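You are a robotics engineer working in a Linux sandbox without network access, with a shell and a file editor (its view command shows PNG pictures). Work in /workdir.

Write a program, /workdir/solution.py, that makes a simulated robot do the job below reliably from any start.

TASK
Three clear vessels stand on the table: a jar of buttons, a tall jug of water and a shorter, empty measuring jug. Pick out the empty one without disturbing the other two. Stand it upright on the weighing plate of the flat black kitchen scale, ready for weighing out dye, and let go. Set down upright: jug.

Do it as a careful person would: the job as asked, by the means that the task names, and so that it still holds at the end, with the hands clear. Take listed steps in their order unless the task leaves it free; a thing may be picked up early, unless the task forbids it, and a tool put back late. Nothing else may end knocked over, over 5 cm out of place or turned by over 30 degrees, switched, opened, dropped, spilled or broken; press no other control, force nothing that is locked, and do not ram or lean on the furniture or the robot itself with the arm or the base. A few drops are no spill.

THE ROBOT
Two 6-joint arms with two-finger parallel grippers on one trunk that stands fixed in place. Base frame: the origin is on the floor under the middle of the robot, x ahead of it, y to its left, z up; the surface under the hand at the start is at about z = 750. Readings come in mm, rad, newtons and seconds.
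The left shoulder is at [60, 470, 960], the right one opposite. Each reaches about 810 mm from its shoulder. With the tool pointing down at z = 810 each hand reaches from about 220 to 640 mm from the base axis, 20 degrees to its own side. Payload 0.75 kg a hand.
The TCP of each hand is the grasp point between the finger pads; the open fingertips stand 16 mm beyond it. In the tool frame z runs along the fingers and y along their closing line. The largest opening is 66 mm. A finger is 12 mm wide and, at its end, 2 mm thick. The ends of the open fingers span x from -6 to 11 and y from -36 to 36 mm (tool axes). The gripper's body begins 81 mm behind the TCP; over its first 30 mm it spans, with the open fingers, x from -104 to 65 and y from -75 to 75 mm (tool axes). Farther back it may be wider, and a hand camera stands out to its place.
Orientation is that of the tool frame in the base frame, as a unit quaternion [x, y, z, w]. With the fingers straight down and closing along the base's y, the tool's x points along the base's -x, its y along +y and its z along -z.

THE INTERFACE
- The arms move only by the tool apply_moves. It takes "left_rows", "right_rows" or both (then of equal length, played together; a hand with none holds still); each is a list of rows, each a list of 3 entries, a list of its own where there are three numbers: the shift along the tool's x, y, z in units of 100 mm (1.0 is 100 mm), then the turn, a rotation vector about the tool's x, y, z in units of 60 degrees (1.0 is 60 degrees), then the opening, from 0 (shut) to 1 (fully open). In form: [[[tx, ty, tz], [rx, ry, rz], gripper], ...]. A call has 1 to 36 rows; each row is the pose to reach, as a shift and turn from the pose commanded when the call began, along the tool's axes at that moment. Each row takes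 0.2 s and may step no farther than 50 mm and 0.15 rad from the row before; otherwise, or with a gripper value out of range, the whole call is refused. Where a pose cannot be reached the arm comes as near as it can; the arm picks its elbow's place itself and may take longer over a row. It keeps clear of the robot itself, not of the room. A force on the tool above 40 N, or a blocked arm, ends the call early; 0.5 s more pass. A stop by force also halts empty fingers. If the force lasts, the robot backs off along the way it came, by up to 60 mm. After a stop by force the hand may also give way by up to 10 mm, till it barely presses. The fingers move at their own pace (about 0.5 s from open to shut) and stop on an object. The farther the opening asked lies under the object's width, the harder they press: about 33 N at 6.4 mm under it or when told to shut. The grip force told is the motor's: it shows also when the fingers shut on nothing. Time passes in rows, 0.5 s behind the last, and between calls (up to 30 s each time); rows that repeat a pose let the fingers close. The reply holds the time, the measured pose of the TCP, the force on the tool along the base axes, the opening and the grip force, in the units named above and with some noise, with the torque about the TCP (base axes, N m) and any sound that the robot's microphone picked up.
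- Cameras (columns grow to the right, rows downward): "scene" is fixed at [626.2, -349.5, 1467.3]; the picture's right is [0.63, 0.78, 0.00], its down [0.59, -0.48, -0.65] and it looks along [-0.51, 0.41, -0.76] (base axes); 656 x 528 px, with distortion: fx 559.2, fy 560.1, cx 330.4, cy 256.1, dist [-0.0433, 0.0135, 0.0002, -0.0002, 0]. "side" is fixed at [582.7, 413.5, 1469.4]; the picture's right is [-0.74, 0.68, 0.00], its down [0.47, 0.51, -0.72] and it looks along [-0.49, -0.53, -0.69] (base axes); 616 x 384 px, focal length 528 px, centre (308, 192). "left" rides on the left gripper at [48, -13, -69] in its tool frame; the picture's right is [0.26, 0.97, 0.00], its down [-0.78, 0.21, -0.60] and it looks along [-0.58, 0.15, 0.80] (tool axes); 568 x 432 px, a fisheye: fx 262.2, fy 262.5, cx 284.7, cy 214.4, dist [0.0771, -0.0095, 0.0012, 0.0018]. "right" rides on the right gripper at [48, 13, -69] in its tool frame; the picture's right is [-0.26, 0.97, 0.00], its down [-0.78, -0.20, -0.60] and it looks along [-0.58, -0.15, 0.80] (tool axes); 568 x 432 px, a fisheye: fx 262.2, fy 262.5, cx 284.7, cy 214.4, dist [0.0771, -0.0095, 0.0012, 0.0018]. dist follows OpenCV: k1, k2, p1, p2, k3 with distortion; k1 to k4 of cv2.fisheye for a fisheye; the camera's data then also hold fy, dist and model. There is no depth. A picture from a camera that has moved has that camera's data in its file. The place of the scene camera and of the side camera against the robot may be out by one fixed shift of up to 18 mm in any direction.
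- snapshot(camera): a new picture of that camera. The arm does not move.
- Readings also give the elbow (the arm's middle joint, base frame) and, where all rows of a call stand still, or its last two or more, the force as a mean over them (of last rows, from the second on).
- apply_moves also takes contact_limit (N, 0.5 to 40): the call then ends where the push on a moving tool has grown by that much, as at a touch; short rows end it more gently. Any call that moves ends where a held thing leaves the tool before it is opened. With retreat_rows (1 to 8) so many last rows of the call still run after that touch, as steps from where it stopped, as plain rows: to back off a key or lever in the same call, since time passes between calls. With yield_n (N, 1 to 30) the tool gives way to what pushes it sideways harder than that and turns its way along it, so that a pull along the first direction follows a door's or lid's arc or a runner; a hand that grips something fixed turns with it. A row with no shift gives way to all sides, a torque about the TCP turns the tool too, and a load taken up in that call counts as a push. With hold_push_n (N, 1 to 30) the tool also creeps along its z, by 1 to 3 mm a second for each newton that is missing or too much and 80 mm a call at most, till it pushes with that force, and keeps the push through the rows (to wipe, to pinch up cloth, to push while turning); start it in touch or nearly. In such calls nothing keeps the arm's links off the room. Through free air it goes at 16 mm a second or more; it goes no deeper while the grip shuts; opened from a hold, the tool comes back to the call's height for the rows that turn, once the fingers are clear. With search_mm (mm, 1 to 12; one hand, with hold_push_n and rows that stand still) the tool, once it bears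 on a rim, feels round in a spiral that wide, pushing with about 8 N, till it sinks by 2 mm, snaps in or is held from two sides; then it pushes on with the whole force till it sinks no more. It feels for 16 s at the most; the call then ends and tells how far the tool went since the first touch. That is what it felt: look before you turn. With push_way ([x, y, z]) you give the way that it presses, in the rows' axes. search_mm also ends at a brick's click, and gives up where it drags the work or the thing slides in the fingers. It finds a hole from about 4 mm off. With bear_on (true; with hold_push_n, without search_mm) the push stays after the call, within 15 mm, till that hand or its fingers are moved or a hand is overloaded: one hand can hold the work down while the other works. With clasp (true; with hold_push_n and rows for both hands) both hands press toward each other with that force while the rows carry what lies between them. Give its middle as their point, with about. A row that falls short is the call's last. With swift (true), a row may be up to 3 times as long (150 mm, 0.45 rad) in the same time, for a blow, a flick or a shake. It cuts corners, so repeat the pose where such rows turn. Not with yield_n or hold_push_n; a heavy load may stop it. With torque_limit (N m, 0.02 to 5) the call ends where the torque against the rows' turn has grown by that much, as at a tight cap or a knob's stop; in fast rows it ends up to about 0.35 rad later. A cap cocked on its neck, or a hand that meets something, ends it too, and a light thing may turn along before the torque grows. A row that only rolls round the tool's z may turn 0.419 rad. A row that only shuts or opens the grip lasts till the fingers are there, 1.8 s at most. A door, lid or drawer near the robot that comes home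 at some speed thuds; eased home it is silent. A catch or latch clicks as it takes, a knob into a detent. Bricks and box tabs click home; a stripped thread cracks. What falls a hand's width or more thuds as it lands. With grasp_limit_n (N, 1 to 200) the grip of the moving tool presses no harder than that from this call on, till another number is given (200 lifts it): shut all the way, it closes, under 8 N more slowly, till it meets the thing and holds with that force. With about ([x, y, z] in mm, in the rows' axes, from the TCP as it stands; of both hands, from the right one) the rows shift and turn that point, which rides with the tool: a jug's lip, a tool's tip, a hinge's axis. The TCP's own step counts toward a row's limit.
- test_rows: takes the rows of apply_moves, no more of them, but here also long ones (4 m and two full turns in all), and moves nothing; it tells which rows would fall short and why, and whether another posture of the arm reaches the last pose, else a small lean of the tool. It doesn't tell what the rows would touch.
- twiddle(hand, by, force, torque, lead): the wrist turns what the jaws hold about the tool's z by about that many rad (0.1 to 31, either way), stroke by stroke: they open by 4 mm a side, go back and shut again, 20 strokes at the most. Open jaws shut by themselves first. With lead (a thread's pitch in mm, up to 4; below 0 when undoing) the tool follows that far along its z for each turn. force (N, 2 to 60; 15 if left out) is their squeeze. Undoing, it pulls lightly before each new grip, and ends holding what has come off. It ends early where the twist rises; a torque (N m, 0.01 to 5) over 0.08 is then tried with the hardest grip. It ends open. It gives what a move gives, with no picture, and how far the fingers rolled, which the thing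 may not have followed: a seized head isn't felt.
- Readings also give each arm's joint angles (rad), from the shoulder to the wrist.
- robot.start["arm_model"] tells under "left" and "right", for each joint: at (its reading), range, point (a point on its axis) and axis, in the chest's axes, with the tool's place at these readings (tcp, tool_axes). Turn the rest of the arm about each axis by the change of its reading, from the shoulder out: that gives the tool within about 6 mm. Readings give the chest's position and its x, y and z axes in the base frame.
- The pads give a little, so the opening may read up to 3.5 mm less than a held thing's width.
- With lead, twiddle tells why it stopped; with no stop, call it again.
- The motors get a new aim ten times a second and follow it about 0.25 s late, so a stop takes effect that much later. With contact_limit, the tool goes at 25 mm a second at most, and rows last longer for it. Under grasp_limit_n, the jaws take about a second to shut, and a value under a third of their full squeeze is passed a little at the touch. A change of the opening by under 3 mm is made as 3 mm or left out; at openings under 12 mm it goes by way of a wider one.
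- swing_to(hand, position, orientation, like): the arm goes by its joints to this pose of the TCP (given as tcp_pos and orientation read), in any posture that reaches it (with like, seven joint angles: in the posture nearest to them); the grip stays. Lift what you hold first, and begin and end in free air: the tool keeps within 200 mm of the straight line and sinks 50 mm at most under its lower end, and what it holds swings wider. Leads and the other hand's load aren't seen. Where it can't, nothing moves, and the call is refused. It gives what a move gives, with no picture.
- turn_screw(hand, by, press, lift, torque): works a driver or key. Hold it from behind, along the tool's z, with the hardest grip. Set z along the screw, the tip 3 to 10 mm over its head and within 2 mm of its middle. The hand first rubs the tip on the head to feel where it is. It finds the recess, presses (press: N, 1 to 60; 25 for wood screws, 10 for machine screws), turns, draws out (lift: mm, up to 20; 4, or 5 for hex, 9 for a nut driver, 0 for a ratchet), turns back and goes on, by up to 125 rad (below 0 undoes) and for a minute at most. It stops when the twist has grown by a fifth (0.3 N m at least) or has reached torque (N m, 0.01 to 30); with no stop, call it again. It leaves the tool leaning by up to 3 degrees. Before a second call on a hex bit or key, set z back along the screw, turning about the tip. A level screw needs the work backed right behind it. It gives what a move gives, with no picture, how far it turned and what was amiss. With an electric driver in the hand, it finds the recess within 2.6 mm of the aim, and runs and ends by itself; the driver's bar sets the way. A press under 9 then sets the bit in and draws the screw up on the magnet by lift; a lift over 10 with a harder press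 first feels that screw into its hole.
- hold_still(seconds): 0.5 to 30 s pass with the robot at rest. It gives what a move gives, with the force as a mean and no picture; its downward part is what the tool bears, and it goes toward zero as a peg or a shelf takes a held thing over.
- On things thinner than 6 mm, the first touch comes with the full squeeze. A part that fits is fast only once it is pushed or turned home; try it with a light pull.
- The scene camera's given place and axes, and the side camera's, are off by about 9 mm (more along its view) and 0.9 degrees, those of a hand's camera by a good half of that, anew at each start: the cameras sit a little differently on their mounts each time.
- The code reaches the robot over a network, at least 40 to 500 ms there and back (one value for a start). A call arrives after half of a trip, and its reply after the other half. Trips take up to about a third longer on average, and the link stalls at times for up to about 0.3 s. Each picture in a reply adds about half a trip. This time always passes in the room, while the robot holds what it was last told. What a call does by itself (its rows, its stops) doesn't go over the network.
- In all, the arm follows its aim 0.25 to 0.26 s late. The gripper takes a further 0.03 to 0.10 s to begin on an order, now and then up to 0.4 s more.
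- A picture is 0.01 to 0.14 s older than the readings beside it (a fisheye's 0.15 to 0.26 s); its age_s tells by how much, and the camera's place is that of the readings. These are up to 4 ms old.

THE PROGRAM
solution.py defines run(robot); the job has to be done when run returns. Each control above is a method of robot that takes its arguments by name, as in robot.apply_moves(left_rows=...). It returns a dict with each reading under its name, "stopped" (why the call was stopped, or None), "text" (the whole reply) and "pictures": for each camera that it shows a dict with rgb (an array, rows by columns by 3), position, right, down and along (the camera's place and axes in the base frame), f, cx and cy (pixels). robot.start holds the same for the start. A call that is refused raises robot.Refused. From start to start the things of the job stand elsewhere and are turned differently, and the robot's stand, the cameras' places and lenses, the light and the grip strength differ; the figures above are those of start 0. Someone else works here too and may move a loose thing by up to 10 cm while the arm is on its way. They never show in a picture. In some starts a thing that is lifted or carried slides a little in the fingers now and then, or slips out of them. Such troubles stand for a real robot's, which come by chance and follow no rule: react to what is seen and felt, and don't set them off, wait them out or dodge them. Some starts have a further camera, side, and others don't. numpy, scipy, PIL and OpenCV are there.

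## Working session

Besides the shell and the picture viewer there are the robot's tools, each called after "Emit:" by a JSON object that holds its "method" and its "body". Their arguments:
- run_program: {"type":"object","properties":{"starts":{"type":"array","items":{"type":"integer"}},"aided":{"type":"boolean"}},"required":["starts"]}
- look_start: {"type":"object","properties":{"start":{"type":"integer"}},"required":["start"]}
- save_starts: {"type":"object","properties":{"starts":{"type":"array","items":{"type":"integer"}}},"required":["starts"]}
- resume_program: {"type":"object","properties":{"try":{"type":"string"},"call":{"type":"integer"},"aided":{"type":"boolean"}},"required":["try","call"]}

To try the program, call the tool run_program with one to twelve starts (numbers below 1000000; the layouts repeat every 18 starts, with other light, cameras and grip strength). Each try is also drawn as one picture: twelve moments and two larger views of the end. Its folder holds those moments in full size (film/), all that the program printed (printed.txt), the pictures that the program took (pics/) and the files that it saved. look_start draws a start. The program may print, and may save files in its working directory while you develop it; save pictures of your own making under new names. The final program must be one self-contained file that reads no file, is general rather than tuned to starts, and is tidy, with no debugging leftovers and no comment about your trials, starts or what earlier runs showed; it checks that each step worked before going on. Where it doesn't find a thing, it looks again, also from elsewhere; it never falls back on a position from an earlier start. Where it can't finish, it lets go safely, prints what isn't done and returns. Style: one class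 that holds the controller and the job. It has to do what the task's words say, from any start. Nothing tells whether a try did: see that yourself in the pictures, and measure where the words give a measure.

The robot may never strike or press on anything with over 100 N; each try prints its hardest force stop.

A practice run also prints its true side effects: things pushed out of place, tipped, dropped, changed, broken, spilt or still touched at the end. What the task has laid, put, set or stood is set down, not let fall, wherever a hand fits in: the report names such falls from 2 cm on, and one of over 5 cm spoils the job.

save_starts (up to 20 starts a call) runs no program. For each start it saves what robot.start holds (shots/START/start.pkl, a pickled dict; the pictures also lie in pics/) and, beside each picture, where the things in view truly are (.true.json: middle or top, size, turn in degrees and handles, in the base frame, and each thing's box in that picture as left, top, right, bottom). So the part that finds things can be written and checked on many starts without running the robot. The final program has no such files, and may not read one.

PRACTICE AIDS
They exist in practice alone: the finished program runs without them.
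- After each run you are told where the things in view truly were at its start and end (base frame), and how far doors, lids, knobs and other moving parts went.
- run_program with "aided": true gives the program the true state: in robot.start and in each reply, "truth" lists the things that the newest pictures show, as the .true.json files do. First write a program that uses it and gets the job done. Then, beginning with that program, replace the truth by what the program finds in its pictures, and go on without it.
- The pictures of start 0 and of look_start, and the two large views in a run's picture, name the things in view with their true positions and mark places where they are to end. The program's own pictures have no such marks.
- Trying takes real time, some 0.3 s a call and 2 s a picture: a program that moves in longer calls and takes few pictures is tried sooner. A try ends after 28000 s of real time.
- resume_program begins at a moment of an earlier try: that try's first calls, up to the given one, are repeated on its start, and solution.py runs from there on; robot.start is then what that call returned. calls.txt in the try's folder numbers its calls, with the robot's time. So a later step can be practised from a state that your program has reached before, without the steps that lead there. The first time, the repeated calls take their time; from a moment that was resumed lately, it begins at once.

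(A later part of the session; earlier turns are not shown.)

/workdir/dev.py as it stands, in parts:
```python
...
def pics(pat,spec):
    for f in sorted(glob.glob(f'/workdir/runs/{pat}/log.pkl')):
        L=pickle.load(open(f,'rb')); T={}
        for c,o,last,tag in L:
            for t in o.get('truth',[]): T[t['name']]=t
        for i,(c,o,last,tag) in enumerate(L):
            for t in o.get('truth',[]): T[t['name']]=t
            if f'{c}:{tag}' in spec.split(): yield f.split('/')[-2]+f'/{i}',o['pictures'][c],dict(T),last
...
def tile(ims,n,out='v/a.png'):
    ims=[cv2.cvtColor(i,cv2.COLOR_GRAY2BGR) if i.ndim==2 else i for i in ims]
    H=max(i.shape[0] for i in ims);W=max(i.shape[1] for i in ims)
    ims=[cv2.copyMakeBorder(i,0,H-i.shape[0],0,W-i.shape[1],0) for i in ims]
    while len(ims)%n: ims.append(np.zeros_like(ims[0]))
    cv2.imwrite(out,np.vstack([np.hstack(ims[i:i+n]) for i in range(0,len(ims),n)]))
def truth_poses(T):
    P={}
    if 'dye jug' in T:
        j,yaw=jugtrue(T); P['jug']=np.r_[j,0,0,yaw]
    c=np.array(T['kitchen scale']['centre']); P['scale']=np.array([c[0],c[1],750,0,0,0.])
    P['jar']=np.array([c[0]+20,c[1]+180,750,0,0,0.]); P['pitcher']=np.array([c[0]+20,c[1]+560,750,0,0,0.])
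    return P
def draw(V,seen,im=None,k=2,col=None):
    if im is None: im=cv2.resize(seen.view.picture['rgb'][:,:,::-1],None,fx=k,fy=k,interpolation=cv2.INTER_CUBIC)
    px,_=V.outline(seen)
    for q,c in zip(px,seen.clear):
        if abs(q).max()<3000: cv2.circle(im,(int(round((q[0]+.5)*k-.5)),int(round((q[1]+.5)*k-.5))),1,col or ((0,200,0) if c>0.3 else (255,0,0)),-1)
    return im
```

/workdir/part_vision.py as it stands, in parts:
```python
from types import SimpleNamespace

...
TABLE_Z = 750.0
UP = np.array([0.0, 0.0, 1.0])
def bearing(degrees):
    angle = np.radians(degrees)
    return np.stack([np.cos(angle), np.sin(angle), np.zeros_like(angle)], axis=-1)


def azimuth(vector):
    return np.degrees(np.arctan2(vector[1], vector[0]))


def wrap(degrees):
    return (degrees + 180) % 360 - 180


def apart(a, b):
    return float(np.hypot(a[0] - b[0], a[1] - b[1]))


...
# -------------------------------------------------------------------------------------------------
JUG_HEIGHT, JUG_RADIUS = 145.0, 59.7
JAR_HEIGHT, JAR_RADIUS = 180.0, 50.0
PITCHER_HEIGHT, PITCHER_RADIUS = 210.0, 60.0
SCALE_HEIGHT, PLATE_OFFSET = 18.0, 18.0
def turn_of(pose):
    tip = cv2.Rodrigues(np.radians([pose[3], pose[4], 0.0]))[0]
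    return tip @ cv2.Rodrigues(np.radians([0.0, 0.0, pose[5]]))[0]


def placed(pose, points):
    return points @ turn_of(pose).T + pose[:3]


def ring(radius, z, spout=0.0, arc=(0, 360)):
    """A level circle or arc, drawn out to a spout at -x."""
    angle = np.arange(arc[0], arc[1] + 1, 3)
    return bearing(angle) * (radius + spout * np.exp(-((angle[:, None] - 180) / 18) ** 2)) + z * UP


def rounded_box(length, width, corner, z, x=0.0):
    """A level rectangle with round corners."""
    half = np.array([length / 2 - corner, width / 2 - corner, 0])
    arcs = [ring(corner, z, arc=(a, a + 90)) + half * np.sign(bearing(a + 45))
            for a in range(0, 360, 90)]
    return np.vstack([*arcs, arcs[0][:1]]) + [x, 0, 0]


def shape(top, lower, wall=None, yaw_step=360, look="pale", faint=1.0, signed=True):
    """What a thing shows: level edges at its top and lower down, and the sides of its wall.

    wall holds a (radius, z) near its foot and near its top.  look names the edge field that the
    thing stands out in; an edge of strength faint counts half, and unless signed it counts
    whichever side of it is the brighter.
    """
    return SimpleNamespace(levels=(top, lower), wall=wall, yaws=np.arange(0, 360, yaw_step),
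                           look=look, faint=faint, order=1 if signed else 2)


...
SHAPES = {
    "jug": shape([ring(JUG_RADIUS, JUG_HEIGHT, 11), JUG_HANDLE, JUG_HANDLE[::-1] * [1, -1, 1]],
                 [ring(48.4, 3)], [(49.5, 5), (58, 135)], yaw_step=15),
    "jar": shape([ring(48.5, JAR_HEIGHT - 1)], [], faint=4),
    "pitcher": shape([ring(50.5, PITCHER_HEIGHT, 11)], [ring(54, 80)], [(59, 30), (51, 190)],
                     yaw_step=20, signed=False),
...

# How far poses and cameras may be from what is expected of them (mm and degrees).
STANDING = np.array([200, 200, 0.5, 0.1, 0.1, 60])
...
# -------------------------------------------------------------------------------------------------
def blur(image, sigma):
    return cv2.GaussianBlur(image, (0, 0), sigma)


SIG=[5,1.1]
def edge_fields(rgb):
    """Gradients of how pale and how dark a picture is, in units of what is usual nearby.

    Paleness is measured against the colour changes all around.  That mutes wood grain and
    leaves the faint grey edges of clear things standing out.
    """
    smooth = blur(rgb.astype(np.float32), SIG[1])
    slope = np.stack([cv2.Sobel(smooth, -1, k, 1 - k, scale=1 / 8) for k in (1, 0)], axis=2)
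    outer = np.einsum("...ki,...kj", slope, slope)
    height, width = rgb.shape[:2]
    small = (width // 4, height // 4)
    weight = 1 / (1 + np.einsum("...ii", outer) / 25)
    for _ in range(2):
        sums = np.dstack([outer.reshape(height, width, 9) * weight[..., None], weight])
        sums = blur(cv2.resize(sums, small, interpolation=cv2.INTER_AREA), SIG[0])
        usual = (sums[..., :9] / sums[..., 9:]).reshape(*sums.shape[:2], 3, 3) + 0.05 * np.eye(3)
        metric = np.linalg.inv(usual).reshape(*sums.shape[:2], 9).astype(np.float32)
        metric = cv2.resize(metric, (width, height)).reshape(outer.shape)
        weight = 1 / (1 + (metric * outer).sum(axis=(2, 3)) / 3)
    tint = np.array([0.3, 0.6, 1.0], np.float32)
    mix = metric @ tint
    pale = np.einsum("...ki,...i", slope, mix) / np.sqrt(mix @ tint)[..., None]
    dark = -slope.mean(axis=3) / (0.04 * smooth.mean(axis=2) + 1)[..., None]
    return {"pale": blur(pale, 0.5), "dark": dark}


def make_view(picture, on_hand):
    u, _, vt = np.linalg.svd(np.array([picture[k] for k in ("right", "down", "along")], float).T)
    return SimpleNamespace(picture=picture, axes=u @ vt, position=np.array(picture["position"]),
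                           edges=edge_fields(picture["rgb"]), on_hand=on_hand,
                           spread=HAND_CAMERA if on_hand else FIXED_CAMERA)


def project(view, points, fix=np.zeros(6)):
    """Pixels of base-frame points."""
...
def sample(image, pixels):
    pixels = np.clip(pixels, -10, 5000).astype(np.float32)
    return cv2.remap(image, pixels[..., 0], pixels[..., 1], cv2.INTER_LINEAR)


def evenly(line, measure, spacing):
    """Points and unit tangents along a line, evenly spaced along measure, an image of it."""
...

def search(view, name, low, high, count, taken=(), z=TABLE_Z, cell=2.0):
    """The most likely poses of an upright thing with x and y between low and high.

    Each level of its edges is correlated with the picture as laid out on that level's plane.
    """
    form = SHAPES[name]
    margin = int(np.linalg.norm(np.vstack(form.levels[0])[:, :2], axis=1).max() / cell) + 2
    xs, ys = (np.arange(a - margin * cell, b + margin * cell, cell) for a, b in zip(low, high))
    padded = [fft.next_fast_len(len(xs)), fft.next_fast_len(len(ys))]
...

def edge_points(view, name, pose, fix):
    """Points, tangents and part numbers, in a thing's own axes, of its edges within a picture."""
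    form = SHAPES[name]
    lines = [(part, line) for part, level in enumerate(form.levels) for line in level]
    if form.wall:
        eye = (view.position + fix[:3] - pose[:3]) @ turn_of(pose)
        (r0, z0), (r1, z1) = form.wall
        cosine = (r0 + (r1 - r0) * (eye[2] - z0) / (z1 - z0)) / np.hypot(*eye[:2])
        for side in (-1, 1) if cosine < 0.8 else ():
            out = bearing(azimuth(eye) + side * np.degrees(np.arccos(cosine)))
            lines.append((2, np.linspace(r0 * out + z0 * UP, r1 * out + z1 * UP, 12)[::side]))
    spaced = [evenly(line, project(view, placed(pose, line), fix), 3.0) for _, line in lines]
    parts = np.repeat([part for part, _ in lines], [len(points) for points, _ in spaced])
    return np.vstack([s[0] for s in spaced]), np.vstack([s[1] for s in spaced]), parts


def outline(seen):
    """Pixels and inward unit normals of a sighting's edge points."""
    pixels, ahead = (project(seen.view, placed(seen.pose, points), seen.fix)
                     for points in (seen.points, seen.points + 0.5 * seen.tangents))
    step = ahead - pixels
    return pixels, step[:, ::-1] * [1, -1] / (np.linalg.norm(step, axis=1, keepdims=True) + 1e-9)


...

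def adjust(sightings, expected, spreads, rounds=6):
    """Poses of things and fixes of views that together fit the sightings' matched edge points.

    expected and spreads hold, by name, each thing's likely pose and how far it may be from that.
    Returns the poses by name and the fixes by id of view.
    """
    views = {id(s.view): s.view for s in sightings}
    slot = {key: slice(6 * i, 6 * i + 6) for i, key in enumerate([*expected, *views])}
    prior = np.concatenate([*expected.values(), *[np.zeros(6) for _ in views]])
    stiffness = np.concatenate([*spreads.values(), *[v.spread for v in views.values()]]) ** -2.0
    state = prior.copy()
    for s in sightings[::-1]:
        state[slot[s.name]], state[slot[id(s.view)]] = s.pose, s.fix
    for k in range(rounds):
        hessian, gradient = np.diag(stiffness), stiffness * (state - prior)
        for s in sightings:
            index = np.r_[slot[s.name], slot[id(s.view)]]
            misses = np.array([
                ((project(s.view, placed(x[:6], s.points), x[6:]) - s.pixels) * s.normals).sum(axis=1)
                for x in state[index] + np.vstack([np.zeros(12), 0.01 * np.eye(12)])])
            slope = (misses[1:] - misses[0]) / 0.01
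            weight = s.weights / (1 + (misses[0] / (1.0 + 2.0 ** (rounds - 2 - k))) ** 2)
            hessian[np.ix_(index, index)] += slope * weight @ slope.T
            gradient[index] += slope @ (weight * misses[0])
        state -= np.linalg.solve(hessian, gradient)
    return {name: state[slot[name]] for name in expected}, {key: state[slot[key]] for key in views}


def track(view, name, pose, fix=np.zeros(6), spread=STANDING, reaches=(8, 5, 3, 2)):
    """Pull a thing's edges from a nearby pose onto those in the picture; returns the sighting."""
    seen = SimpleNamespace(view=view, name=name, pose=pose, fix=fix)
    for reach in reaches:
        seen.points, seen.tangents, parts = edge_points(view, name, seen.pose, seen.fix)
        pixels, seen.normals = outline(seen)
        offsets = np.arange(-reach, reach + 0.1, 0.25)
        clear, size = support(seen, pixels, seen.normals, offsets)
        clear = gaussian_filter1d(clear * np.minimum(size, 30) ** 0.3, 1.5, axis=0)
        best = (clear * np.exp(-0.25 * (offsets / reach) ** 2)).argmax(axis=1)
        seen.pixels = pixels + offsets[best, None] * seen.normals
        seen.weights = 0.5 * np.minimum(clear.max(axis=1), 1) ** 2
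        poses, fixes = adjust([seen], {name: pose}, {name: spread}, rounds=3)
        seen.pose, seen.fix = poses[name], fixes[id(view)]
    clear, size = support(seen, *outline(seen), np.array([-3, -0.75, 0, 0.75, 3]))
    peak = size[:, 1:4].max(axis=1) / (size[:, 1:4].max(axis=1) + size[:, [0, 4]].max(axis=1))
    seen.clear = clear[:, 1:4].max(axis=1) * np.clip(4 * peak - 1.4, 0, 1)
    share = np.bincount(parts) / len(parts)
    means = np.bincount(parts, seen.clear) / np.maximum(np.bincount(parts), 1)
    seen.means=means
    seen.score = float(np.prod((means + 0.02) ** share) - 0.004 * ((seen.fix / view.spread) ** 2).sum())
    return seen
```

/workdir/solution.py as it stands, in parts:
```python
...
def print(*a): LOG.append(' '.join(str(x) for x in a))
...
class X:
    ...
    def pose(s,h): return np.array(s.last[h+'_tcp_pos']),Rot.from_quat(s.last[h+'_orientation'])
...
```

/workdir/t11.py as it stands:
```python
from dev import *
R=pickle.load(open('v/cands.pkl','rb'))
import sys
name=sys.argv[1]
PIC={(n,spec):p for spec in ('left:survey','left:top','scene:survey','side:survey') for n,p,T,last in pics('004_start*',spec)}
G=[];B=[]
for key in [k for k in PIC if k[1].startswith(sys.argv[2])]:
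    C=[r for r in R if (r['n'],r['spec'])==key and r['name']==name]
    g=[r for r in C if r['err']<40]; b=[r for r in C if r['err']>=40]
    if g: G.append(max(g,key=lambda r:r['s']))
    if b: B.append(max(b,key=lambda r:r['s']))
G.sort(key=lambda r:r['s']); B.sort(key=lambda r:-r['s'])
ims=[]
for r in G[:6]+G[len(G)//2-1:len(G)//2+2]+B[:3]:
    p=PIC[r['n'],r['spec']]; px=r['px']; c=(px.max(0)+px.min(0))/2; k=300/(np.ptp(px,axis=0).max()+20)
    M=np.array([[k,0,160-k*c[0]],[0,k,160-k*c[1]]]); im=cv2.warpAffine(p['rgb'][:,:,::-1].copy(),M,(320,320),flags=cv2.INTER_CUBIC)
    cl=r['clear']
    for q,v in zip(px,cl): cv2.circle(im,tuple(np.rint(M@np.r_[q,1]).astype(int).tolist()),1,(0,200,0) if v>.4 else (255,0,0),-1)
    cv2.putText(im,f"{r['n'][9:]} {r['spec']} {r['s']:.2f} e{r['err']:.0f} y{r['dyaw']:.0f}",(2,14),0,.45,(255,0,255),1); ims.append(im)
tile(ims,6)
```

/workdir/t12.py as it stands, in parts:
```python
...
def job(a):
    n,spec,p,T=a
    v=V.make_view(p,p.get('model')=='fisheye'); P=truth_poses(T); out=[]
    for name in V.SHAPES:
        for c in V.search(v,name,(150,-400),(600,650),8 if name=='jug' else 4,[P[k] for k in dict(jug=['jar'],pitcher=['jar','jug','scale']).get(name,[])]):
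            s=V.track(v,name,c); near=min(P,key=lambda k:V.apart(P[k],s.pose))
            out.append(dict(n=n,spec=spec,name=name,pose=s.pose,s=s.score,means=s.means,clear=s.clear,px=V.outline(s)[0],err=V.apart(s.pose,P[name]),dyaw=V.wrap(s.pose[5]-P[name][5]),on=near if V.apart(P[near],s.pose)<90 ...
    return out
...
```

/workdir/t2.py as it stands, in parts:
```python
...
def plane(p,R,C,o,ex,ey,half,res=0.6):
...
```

```bash
cd /workdir && python3 - <<'EOF'
s=open('part_vision.py').read()
a=s.index('def blur'); b=s.index('def make_view')
s=s[:a]+'''def edge_fields(rgb):
    """Gradients of how pale, how dark and how light a picture is.

    A clear wall hardly changes the brightness of the wood behind it, but it makes it paler.
    """
    colours = np.log(cv2.GaussianBlur(rgb.astype(np.float32), (0, 0), 1.1) + 10)
    mixes = {"pale": (-60, -80, 150), "dark": (-10, -10, -10), "light": (20, 20, 40)}
    return {look: np.dstack([cv2.Sobel(colours @ np.float32(mix), -1, k, 1 - k, scale=1 / 8)
                             for k in (1, 0)]) for look, mix in mixes.items()}


'''+s[b:]
open('part_vision.py','w').write(s)
EOF
cat > t13.py <<'EOF'
from dev import *
import part_vision as V,time,sys,re
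from multiprocessing import Pool
cv2.setNumThreads(1)
def job(a):
    (dzs,cnt,cell),(n,spec,p,T)=a
    v=V.make_view(p,p.get('model')=='fisheye'); P=truth_poses(T); out=[]
    for dz in dzs:
      for c in V.search(v,'jug',(150,-50),(550,500),cnt,[P['jar']],750+dz,cell):
        c[2]=750
        s=V.track(v,'jug',c,np.array([0,0,-dz,0,0,0.])); out.append((s.score,V.apart(s.pose,P['jug']),abs(V.wrap(s.pose[5]-P['jug'][5])),s.fix))
    g=max([o for o in out if o[1]<40 and o[2]<20],key=lambda o:o[0],default=(0,0,0,np.zeros(6)))
    return spec,g[0],max([s for s,e,y,f in out if e<40 and y>=20],default=0),max([s for s,e,y,f in out if e>70],default=0),n,g[3]
if __name__=='__main__':
    J=[(n,spec,p,T) for spec in ('left:survey','left:top','scene:survey') for n,p,T,last in pics('004_start*',spec)]
    for t in eval(sys.argv[1]):
        t0=time.time();R=Pool(2).map(job,[(t,j) for j in J]); o=f'{str(t):24s} {time.time()-t0:.0f}s'
        for k in('left','scene'):
            A=np.array([r[1:4] for r in R if r[0].startswith(k)])
            o+=f' | {k} true '+' '.join(f'{x:.2f}' for x in np.percentile(A[:,0],[0,10,50]))+f' wins {(A[:,0]>A[:,1:].max(1)).sum()} wrongyaw {np.median(A[:,1]):.2f} false {A[:,2].max():.2f}'
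        print(o,[r[4][9:] for r in R if r[1]<=max(r[2:4])],flush=True)
    print([(r[4][9:],round(r[5][2])) for r in R if r[0][0]=='l'])
EOF
OMP_NUM_THREADS=1 python3 t13.py "[((0,),6,2.),((0,),14,2.),((0,),6,1.4),((0,),6,3.),((-8,0,8),3,2.),((-10,0,10),5,2.)]"
```

```text
((0,), 6, 2.0)           4s | left true 0.00 0.40 0.54 wins 19 wrongyaw 0.42 false 0.35 | scene true 0.00 0.00 0.43 wins 6 wrongyaw 0.37 false 0.26 ['12/4', '12/1', '5/1', '8/1', '9/1']
((0,), 14, 2.0)          7s | left true 0.00 0.40 0.54 wins 19 wrongyaw 0.44 false 0.35 | scene true 0.00 0.00 0.43 wins 6 wrongyaw 0.38 false 0.26 ['12/4', '12/1', '5/1', '8/1', '9/1']
((0,), 6, 1.4)           6s | left true 0.00 0.40 0.54 wins 19 wrongyaw 0.43 false 0.35 | scene true 0.00 0.00 0.43 wins 6 wrongyaw 0.37 false 0.27 ['12/4', '12/1', '5/1', '8/1', '9/1']
((0,), 6, 3.0)           3s | left true 0.00 0.36 0.54 wins 18 wrongyaw 0.42 false 0.35 | scene true 0.00 0.00 0.00 wins 3 wrongyaw 0.38 false 0.27 ['4/0', '12/4', '12/1', '2/1', '3/1', '4/1', '5/1', '8/1', '9/1']
((-8, 0, 8), 3, 2.0)     8s | left true 0.00 0.43 0.54 wins 19 wrongyaw 0.45 false 0.26 | scene true 0.00 0.00 0.43 wins 6 wrongyaw 0.39 false 0.40 ['12/4', '12/1', '5/1', '8/1', '9/1']
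((-10, 0, 10), 5, 2.0)   10s | left true 0.00 0.43 0.54 wins 19 wrongyaw 0.46 false 0.35 | scene true 0.00 0.00 0.43 wins 7 wrongyaw 0.42 false 0.40 ['12/4', '12/1', '5/1', '8/1']
[('10/0', -3), ('11/0', 0), ('12/0', -8), ('2/0', -2), ('3/0', -3), ('4/0', -2), ('5/0', -14), ('6/0', -6), ('8/0', -5), ('9/0', -8), ('10/4', -2), ('11/4', -8), ('12/4', 0), ('2/4', 1), ('3/4', 0), ('4/4', -1), ('5/4', -12), ('6/4', -4), ('8/4', -2), ('9/4', -9)]
```

```bash
cd /workdir && python3 - <<'EOF'
s=open('part_vision.py').read()
a=s.index('def search'); b=s.index('def edge_points')
s=s[:a]+'''def correlate(view, form, lines, grid, cell):
    """How well level edges fit a picture, by yaw and by place on a grid in their plane."""
    points, tangents = (np.vstack(p) for p in zip(*[evenly(line, line, cell) for line in lines]))
    pixels = project(view, grid + UP * points[:, 2].mean())
    slope = sample(view.edges[form.look], pixels)
    size = np.linalg.norm(slope, axis=2)
    inward = sum(unit * (np.gradient(pixels, axis=axis) * slope).sum(axis=2)
                 for axis, unit in ((0, 1), (1, 1j)))
    field = size / (size + 2 * form.faint) * np.exp(1j * form.order * np.angle(inward))
    spectrum = fft.fft2(field.astype(np.complex64), [fft.next_fast_len(n) for n in size.shape])
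    is_round = np.ptp(np.hypot(points[:, 0], points[:, 1])) < 1
    scores = []
    for turn in np.exp(1j * np.radians([0] if is_round else form.yaws)):
        spot = np.round((points[:, 0] + 1j * points[:, 1]) * turn / cell)
        kernel = np.zeros_like(spectrum)
        np.add.at(kernel, (spot.real.astype(int), spot.imag.astype(int)),
                  ((1j * tangents[:, 0] - tangents[:, 1]) * turn) ** form.order)
        scores.append(fft.ifft2(spectrum * fft.fft2(kernel).conj()).real / len(points))
    return np.array(scores)[:, :len(size), :size.shape[1]]


def search(view, name, low, high, count, taken=(), z=TABLE_Z, cell=2.0):
    """The most likely poses of a thing with x and y between low and high, away from those taken.

    A camera that is a little askew makes an upright thing seem to tip, so the poses may tip.
    """
    form = SHAPES[name]
    top, lower = form.levels
    margin = np.linalg.norm(np.vstack(top)[:, :2], axis=1).max() + cell
    xs, ys = (np.arange(a - margin, b + margin, cell) for a, b in zip(low, high))
    grid = np.dstack([*np.meshgrid(xs, ys, indexing="ij"), np.full((len(xs), len(ys)), z)])
    scores = correlate(view, form, top, grid, cell)
    below = correlate(view, form, lower, grid, cell) if lower else 0 * scores
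    rise = top[0][0, 2] - (lower or top)[0][0, 2]
    slack = int(rise * np.radians(2.8 * view.spread[3]) / cell)
    window = np.ones((2 * slack + 1,) * 2, np.uint8)
    scores += 0.6 * np.array([cv2.dilate(level, window) for level in below])
    free = np.all((grid[..., :2] >= low) & (grid[..., :2] <= high), axis=2)
    for pose in taken:
        free &= np.linalg.norm(grid[..., :2] - pose[:2], axis=2) > 90
    scores[:, ~free] = -1
    poses, near = [], int(20 / cell)
    for _ in range(count):
        k, i, j = np.unravel_index(scores.argmax(), scores.shape)
        around = below[k % len(below), i - slack:i + slack + 1, j - slack:j + slack + 1]
        dx, dy = (np.array(np.unravel_index(around.argmax(), around.shape)) - slack) * cell
        tip = np.degrees(np.array([dy, -dx]) / max(rise, 1))
        poses.append(np.array([xs[i] + dx, ys[j] + dy, z, *tip, form.yaws[k]]))
        block = scores[:, i - near:i + near, j - near:j + near]
        block[np.abs(wrap(form.yaws - form.yaws[k])) < 50] = -1
        block *= 0.85
    return poses


'''+s[b:]
s=s.replace("adjust([seen], {name: pose}, {name: spread}, rounds=3)","adjust([seen], {name: upright(pose)}, {name: spread}, rounds=3)")
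s=s.replace('''def placed(pose''','''def upright(pose):
    return pose * [1, 1, 1, 0, 0, 1]


def placed(pose''')
open('part_vision.py','w').write(s)
EOF
OMP_NUM_THREADS=1 python3 t13.py "[((0,),6,2.),((-8,0,8),3,2.)]"; OMP_NUM_THREADS=1 python3 t12.py;  python3 t11.py jar left; cp v/a.png v/b.png; python3 t11.py jug left; python3 -c "
import cv2,numpy as np
cv2.imwrite('v/a.png',cv2.resize(np.vstack([cv2.imread('v/b.png'),cv2.imread('v/a.png')]),None,fx=.8,fy=.8,interpolation=cv2.INTER_AREA))"
```

```text
((0,), 6, 2.0)           4s | left true 0.00 0.39 0.54 wins 19 wrongyaw 0.40 false 0.31 | scene true 0.00 0.00 0.43 wins 6 wrongyaw 0.37 false 0.26 ['12/4', '12/1', '5/1', '8/1', '9/1']
((-8, 0, 8), 3, 2.0)     9s | left true 0.00 0.44 0.54 wins 19 wrongyaw 0.44 false 0.32 | scene true 0.00 0.00 0.43 wins 6 wrongyaw 0.40 false 0.40 ['12/4', '12/1', '5/1', '8/1', '9/1']
[('10/0', -3), ('11/0', -6), ('12/0', -8), ('2/0', -2), ('3/0', -3), ('4/0', -3), ('5/0', -14), ('6/0', -6), ('8/0', -5), ('9/0', -8), ('10/4', -2), ('11/4', -8), ('12/4', 0), ('2/4', 1), ('3/4', 0), ('4/4', -1), ('5/4', -12), ('6/4', -4), ('8/4', -2), ('9/4', -9)]
40 800 30.95432138442993
jug     left:  true 0.23 0.39 0.46 0.54 0.64 | false 0.22 0.27 0.27 | other 0.16 0.23 0.24 | yaw 19/20 err 5.04 29.97
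jug     scene  true 0.00 0.00 0.00 0.23 0.55 | false 0.21 0.26 0.32 | other 0.18 0.26 0.26 | yaw 8/14 err 20.52 32.25
jar     left:  true 0.00 0.00 0.00 0.00 0.67 | false 0.22 0.28 0.33 | other 0.03 0.26 0.33 | yaw 8/9 err 20.57 39.57
jar     scene  true 0.23 0.34 0.48 0.58 0.87 | false 0.25 0.38 0.56 | other 0.15 0.47 0.60 | yaw 8/20 err 10.57 29.66
pitcher left:  true 0.00 0.00 0.00 0.35 0.51 | false 0.32 0.35 0.36 | other 0.00 0.25 0.32 | yaw 6/11 err 21.02 39.28
pitcher scene  true 0.00 0.00 0.00 0.00 0.56 | false 0.28 0.31 0.34 | other 0.00 0.34 0.35 | yaw 4/9 err 26.67 38.49
scale   left:  true 0.00 0.24 0.41 0.54 0.63 | false 0.14 0.21 0.22 | other 0.00 0.00 0.00 | yaw 18/18 err 22.53 39.59
scale   scene  true 0.00 0.51 0.56 0.58 0.82 | false 0.12 0.31 0.40 | other 0.00 0.00 0.28 | yaw 19/19 err 18.16 34.23
```

View /workdir/v/a.png

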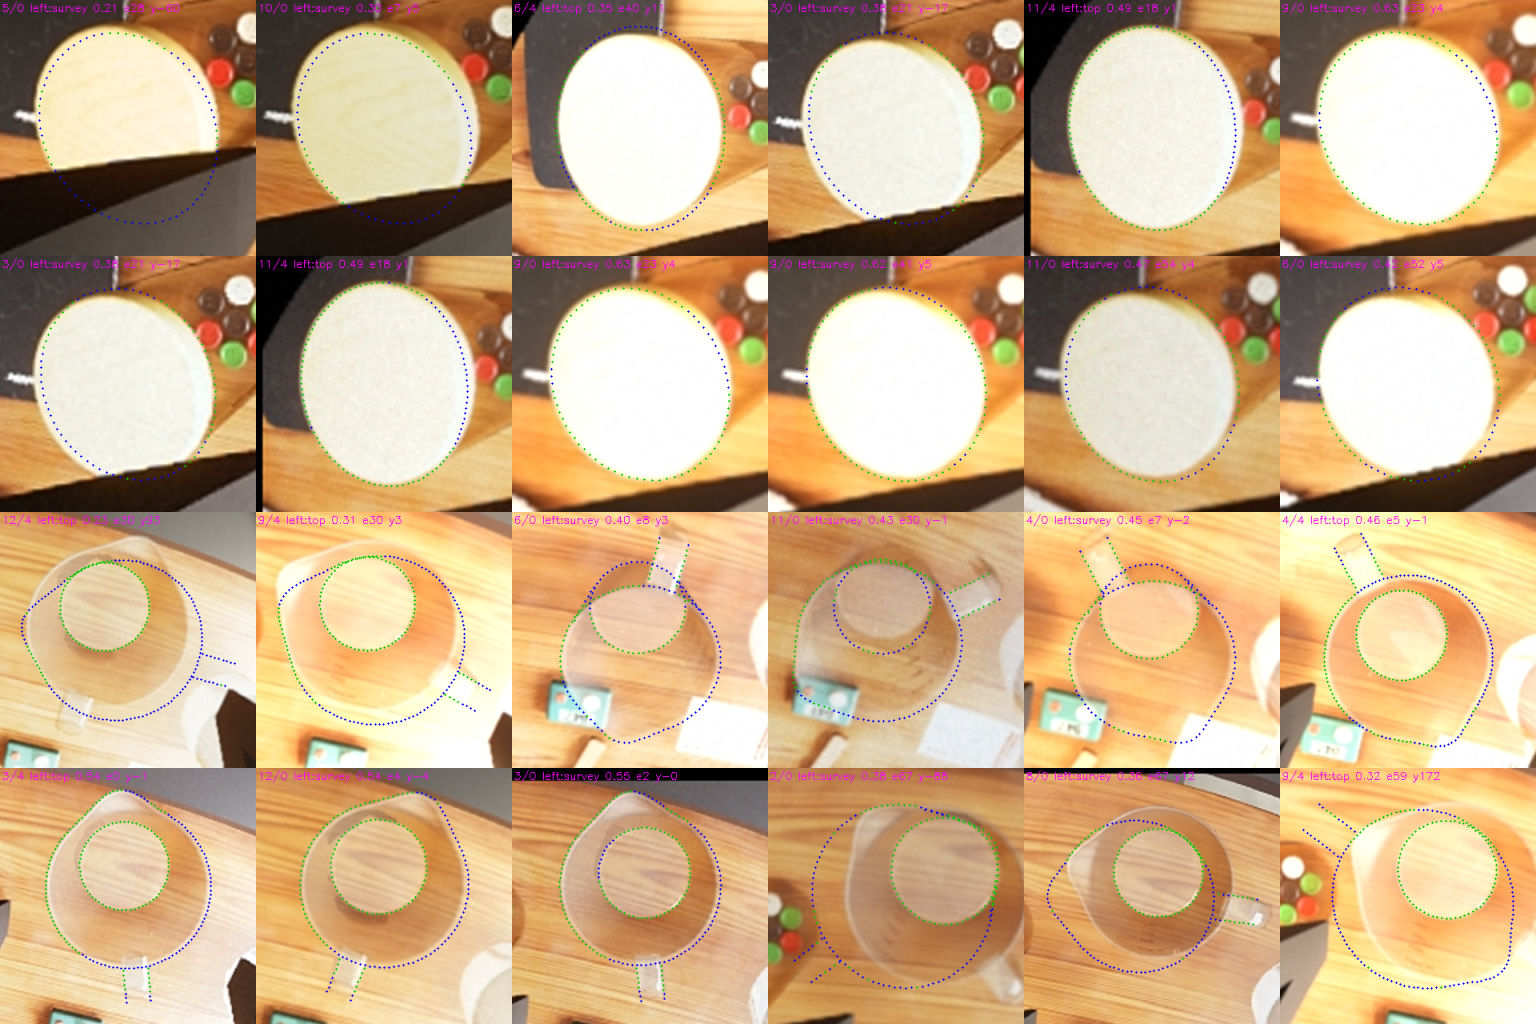

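```bash
cd /workdir && cat > t14.py <<'EOF'
from dev import *
import part_vision as V
ims=[]
for n,p,T,last in pics('004_start*','left:top'):
    if n[9:] not in('12/4','3/4','9/4'): continue
    v=V.make_view(p,True); c=np.log(cv2.GaussianBlur(p['rgb'].astype(np.float32),(0,0),1.1)+10)
    u=V.project(v,truth_poses(T)['jug'][:3]+[0,0,145]).astype(int); sl=np.s_[max(u[1]-100,0):u[1]+100,u[0]-100:u[0]+100]
    row=[p['rgb'][sl][:,:,::-1].copy()]
    for mix in((-60,-80,150),(-150,0,150),(40,40,40)):
        g=(c@np.float32(mix))[sl]; row.append(np.clip(128+(g-np.median(g))*2.5,0,255).astype(np.uint8))
    e=v.edges['pale'][sl]; m=np.linalg.norm(e,axis=2)
    row.append(cv2.cvtColor(np.dstack([(np.arctan2(e[...,1],e[...,0])/np.pi*90+90).astype(np.uint8),np.full(m.shape,255,np.uint8),(255*m/(m+2)).astype(np.uint8)]),cv2.COLOR_HSV2BGR))
    ims+=[cv2.resize(r,None,fx=1.9,fy=1.9,interpolation=cv2.INTER_CUBIC) for r in row]
tile(ims,5)
EOF
python3 t14.py
```

```text
(no output)
```

View /workdir/v/a.png

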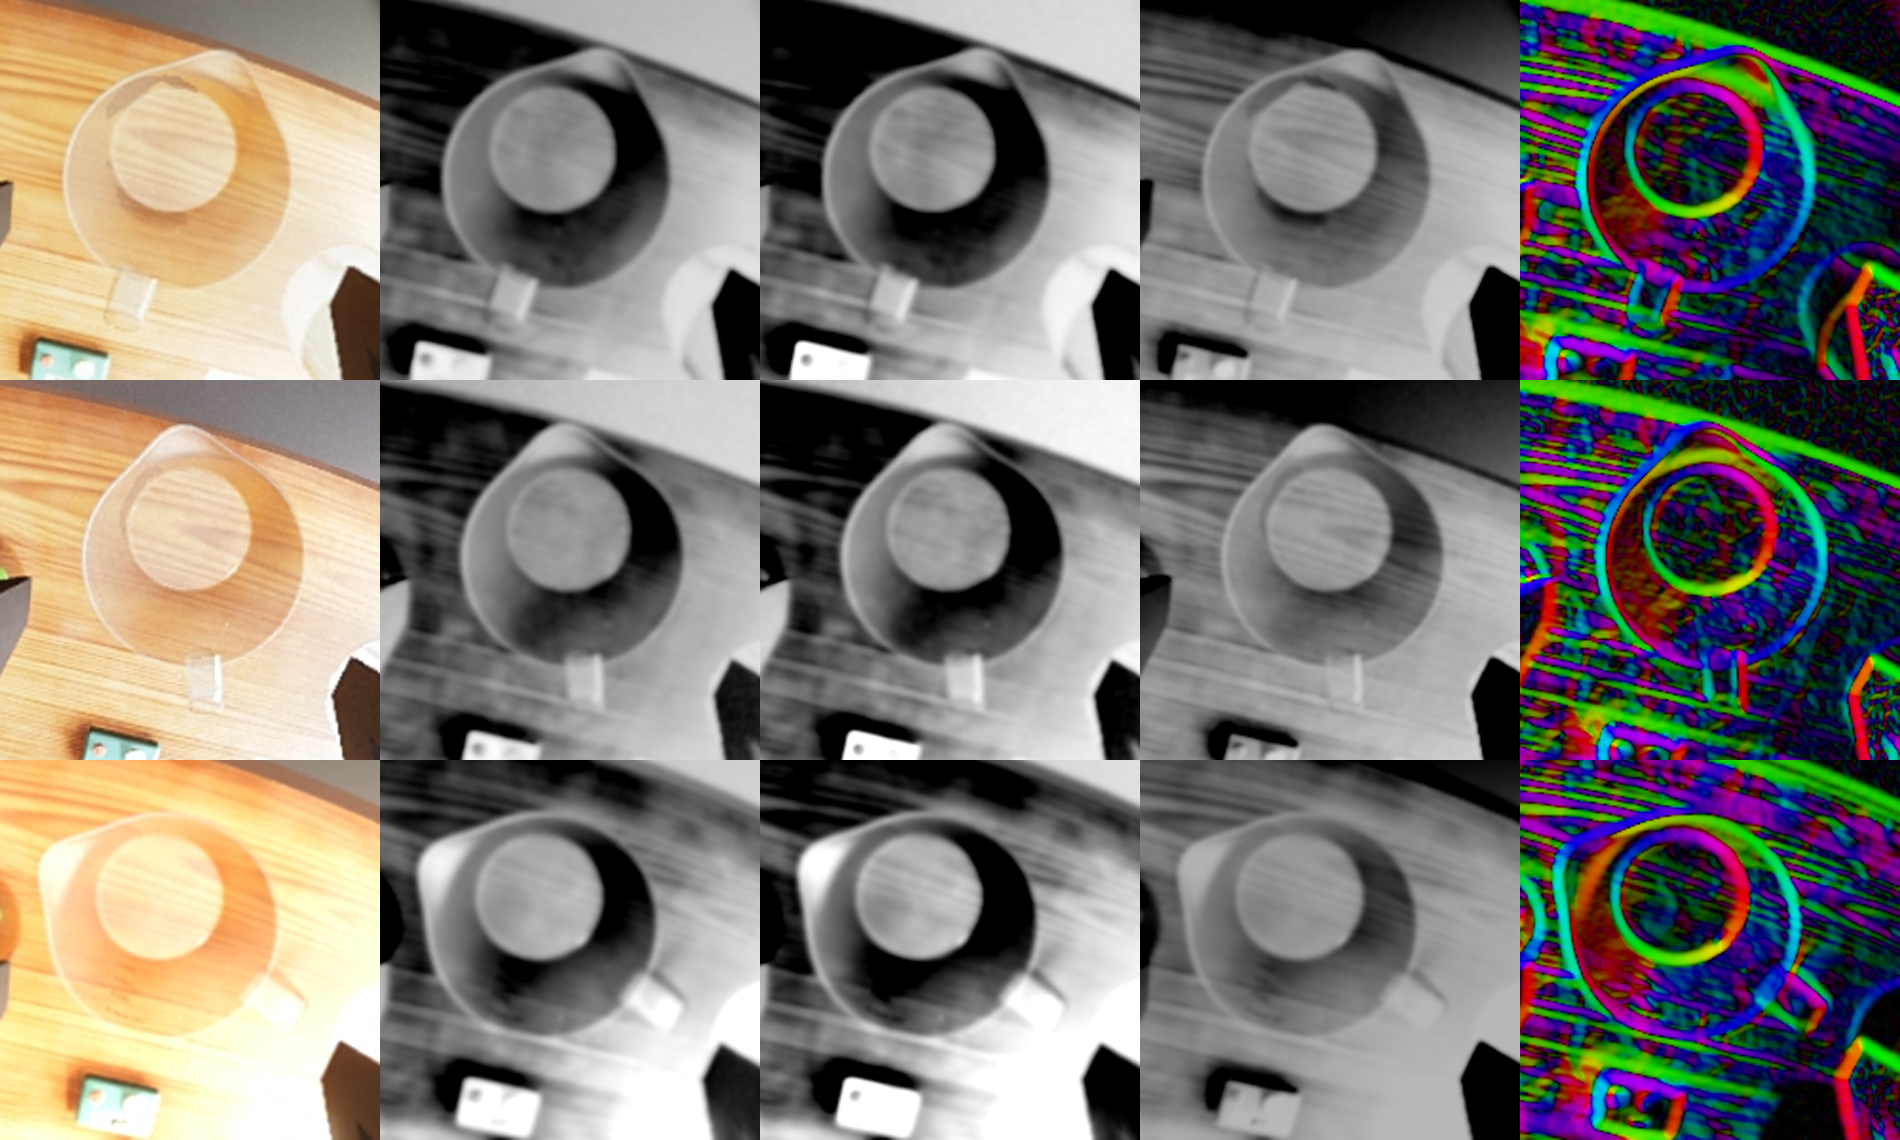

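```bash
cd /workdir && python3 - <<'EOF'
s=open('part_vision.py').read()
a=s.index('def shape('); b=s.index('# How far poses')
s=s[:a]+'''def edges(*lines, look="pale", signed=True, faint=1.0):
    """Edges that stand out in the named edge field, counting half at the strength faint.

    Signed edges count only where the field rises toward their inside.
    """
    return SimpleNamespace(lines=lines, look=look, order=1 if signed else 2, faint=faint)


def shape(top, lower=None, wall=None, lid=0.0, yaw_step=360):
    """What a thing shows: level edges at its top and lower down, and the sides of its wall.

    wall holds a (radius, z) near its foot and near its top; lid is the depth of an opaque top.
    """
    return SimpleNamespace(top=top, lower=lower, wall=wall, lid=lid,
                           yaws=np.arange(0, 360, yaw_step))


JUG_STRAP = np.array([(61, -10, 140), (94, -10, 140)])
JUG_RIM = edges(ring(JUG_RADIUS, JUG_HEIGHT, 11.5), JUG_STRAP, JUG_STRAP * [1, -1, 1], signed=False)
SHAPES = {
    "jug": shape(JUG_RIM, edges(ring(48, 3)), [(49.5, 5), (57.5, 135)], yaw_step=15),
    "jar": shape(edges(ring(49, JAR_HEIGHT - 2), look="light"), lid=21),
    "pitcher": shape(edges(ring(51, PITCHER_HEIGHT, 12), look="light", signed=False),
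                     edges(ring(53, 80), signed=False), [(59, 30), (51, 190)], yaw_step=20),
    "scale": shape(edges(rounded_box(220, 170, 16, SCALE_HEIGHT), look="dark"),
                   edges(rounded_box(26, 60, 1, SCALE_HEIGHT, -87), look="light", faint=3),
                   yaw_step=6),
}

'''+s[b:]
s=s.replace("145.0, 59.7","145.0, 58.7")
s=s.replace("def correlate(view, form, lines, grid, cell):","def correlate(view, part, yaws, grid, cell):").replace("for line in lines]))\n    pixels = project(view, grid","for line in part.lines]))\n    pixels = project(view, grid")
a=s.index('def correlate'); b=s.index('def search')
s=s[:a]+s[a:b].replace("form.look","part.look").replace("form.faint","part.faint").replace("form.order","part.order").replace("form.yaws","yaws")+s[b:]
s=s.replace("    top, lower = form.levels\n","    top, lower = form.top, form.lower\n").replace("np.vstack(top)[:, :2]","np.vstack(top.lines)[:, :2]")
s=s.replace("correlate(view, form, top, grid","correlate(view, top, form.yaws, grid").replace("correlate(view, form, lower, grid","correlate(view, lower, form.yaws, grid").replace("top[0][0, 2] - (lower or top)[0][0, 2]","top.lines[0][0, 2] - (lower or top).lines[0][0, 2]")
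a=s.index('def edge_points'); b=s.index('def adjust')
s=s[:a]+'''def shown_parts(view, form, pose):
    """A thing's groups of edges as they show from a camera's place."""
    eye = (view.position - pose[:3]) @ turn_of(pose)
    parts = [part for part in (form.top, form.lower) if part]
    if form.lid:
        rim = form.top.lines[0]
        facing = (rim - eye)[:, :2] * rim[:, :2]
        parts[0] = edges(rim - form.lid * UP * (facing.sum(axis=1, keepdims=True) < 0), look="light")
    if form.wall:
        (r0, z0), (r1, z1) = form.wall
        cosine = (r0 + (r1 - r0) * (eye[2] - z0) / (z1 - z0)) / np.hypot(*eye[:2])
        if cosine < 0.6:
            sides = bearing(azimuth(eye) + np.degrees(np.arccos(cosine)) * np.array([-1, 1]))
            parts.append(edges(*[np.linspace(r0 * out + z0 * UP, r1 * out + z1 * UP, 12)
                                 for out in sides], look="light", signed=False))
    return parts


def probe(seen, offsets):
    """Lay a sighting's edges over its picture, and look along their normals at these offsets.

    Returns, by edge point and offset, how well an edge there agrees (0 to 1) and its strength.
    """
    def image(points):
        return project(seen.view, placed(seen.pose, points), seen.fix)

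    rows = []
    for index, part in enumerate(shown_parts(seen.view, SHAPES[seen.name], seen.pose)):
        points, tangents = (np.vstack(p) for p in
                            zip(*[evenly(line, image(line), 3.0) for line in part.lines]))
        pixels = image(points)
        normals = (image(points + 0.5 * tangents) - pixels)[:, ::-1] * [1, -1]
        normals /= np.linalg.norm(normals, axis=1, keepdims=True) + 1e-9
        slope = sample(seen.view.edges[part.look],
                       pixels[:, None] + offsets[:, None] * normals[:, None])
        size = np.linalg.norm(slope, axis=2) + 1e-6
        aligned = np.maximum(((slope * normals[:, None]).sum(axis=2) / size) ** part.order, 0)
        rows.append((points, pixels, normals, np.full(len(points), index),
                     aligned ** (8 // part.order) * size / (size + part.faint), size / part.faint))
    seen.points, seen.pixels, seen.normals, seen.parts, clear, size = map(np.concatenate, zip(*rows))
    return clear, size


'''+s[b:]
a=s.index('def track')
s=s[:a]+'''def track(view, name, pose, fix=np.zeros(6), spread=STANDING, reaches=(8, 5, 3, 2)):
    """Pull a thing's edges from a nearby pose onto those in the picture; returns the sighting."""
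    seen = SimpleNamespace(view=view, name=name, pose=pose, fix=fix)
    for reach in reaches:
        offsets = np.arange(-reach, reach + 0.1, 0.25)
        clear, size = probe(seen, offsets)
        clear = gaussian_filter1d(clear * np.minimum(size, 30) ** 0.3, 1.5, axis=0)
        best = (clear * np.exp(-0.25 * (offsets / reach) ** 2)).argmax(axis=1)
        seen.pixels += offsets[best, None] * seen.normals
        seen.weights = 0.5 * np.minimum(clear.max(axis=1), 1) ** 2
        poses, fixes = adjust([seen], {name: upright(pose)}, {name: spread}, rounds=3)
        seen.pose, seen.fix = poses[name], fixes[id(view)]
    seen.score = rate(copy(seen))
    return seen


def rate(seen):
    """From 0 to 1, how fully a picture bears out a sighting; each of its parts has to show."""
    clear, size = probe(seen, np.array([-4, -1, 0, 1, 4]))
    on, off = size[:, 1:4].max(axis=1), size[:, [0, 4]].mean(axis=1)
    clear = clear[:, 1:4].max(axis=1) * np.clip(4 * on / (on + off) - 1.6, 0, 1)
    counts = np.bincount(seen.parts)
    means = np.bincount(seen.parts, clear) / counts + 0.02
    seen.clear = clear
    return np.prod(means ** (counts / counts.sum())) - 0.004 * ((seen.fix / seen.view.spread) ** 2).sum()
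'''
s=s.replace("from types import","from copy import copy\nfrom types import")
open('part_vision.py','w').write(s)
t=open('t12.py').read()
t=t.replace("s=V.track(v,name,c); near","s=V.track(v,name,c); V.rate(s); near").replace("means=s.means,","").replace("V.outline(s)[0]","s.pixels").replace("<40]","<60]").replace(">=40",">=60").replace("<90 else","<100 else")
open('t12.py','w').write(t)
t=open('t11.py').read().replace("<40]","<60]").replace(">=40",">=60"); open('t11.py','w').write(t)
d=open('dev.py').read()
d=d.replace("px,_=V.outline(seen)","seen=V.copy(seen); V.rate(seen); px=seen.pixels")
open('dev.py','w').write(d)
EOF
OMP_NUM_THREADS=1 python3 t13.py "[((0,),6,2.),((-8,0,8),3,2.)]"; OMP_NUM_THREADS=1 python3 t12.py;  python3 t11.py jar left; cp v/a.png v/b.png; python3 t11.py jug left; python3 -c "
import cv2,numpy as np
cv2.imwrite('v/a.png',cv2.resize(np.vstack([cv2.imread('v/b.png'),cv2.imread('v/a.png')]),None,fx=.7,fy=.7,interpolation=cv2.INTER_AREA))"
```

```text
((0,), 6, 2.0)           4s | left true 0.00 0.00 0.82 wins 17 wrongyaw 0.68 false 0.42 | scene true 0.00 0.00 0.57 wins 6 wrongyaw 0.54 false 0.45 ['4/0', '4/4', '5/4', '11/1', '5/1', '6/1', '9/1']
((-8, 0, 8), 3, 2.0)     9s | left true 0.00 0.52 0.82 wins 18 wrongyaw 0.68 false 0.35 | scene true 0.00 0.00 0.56 wins 7 wrongyaw 0.54 false 0.41 ['4/0', '4/4', '11/1', '5/1', '6/1']
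[('10/0', 4), ('11/0', 3), ('12/0', -1), ('2/0', 5), ('3/0', 4), ('4/0', 0), ('5/0', -8), ('6/0', 6), ('8/0', 1), ('9/0', -2), ('10/4', 3), ('11/4', 1), ('12/4', 0), ('2/4', 7), ('3/4', 4), ('4/4', 0), ('5/4', -8), ('6/4', 1), ('8/4', 3), ('9/4', -1)]
40 800 32.476410150527954
jug     left:  true 0.52 0.65 0.76 0.82 0.90 | false 0.30 0.34 0.37 | other 0.07 0.37 0.41 | yaw 17/20 err 7.76 12.30
jug     scene  true 0.00 0.33 0.45 0.56 0.71 | false 0.32 0.44 0.44 | other 0.30 0.40 0.45 | yaw 12/19 err 14.72 42.89
jar     left:  true 0.00 0.00 0.00 0.65 0.92 | false 0.35 0.45 0.52 | other 0.15 0.44 0.61 | yaw 7/14 err 15.26 26.00
jar     scene  true 0.00 0.21 0.79 0.89 0.94 | false 0.32 0.43 0.44 | other 0.29 0.52 0.62 | yaw 13/18 err 15.45 57.03
pitcher left:  true 0.00 0.00 0.00 0.47 0.60 | false 0.28 0.38 0.42 | other 0.00 0.03 0.37 | yaw 11/13 err 18.23 53.78
pitcher scene  true 0.00 0.00 0.00 0.32 0.70 | false 0.31 0.36 0.37 | other 0.00 0.40 0.44 | yaw 4/11 err 20.21 43.32
scale   left:  true 0.00 0.32 0.45 0.56 0.64 | false 0.16 0.24 0.25 | other 0.00 0.00 0.00 | yaw 19/19 err 23.66 45.26
scale   scene  true 0.00 0.55 0.58 0.62 0.80 | false 0.13 0.35 0.41 | other 0.00 0.00 0.29 | yaw 18/19 err 17.92 46.46
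```

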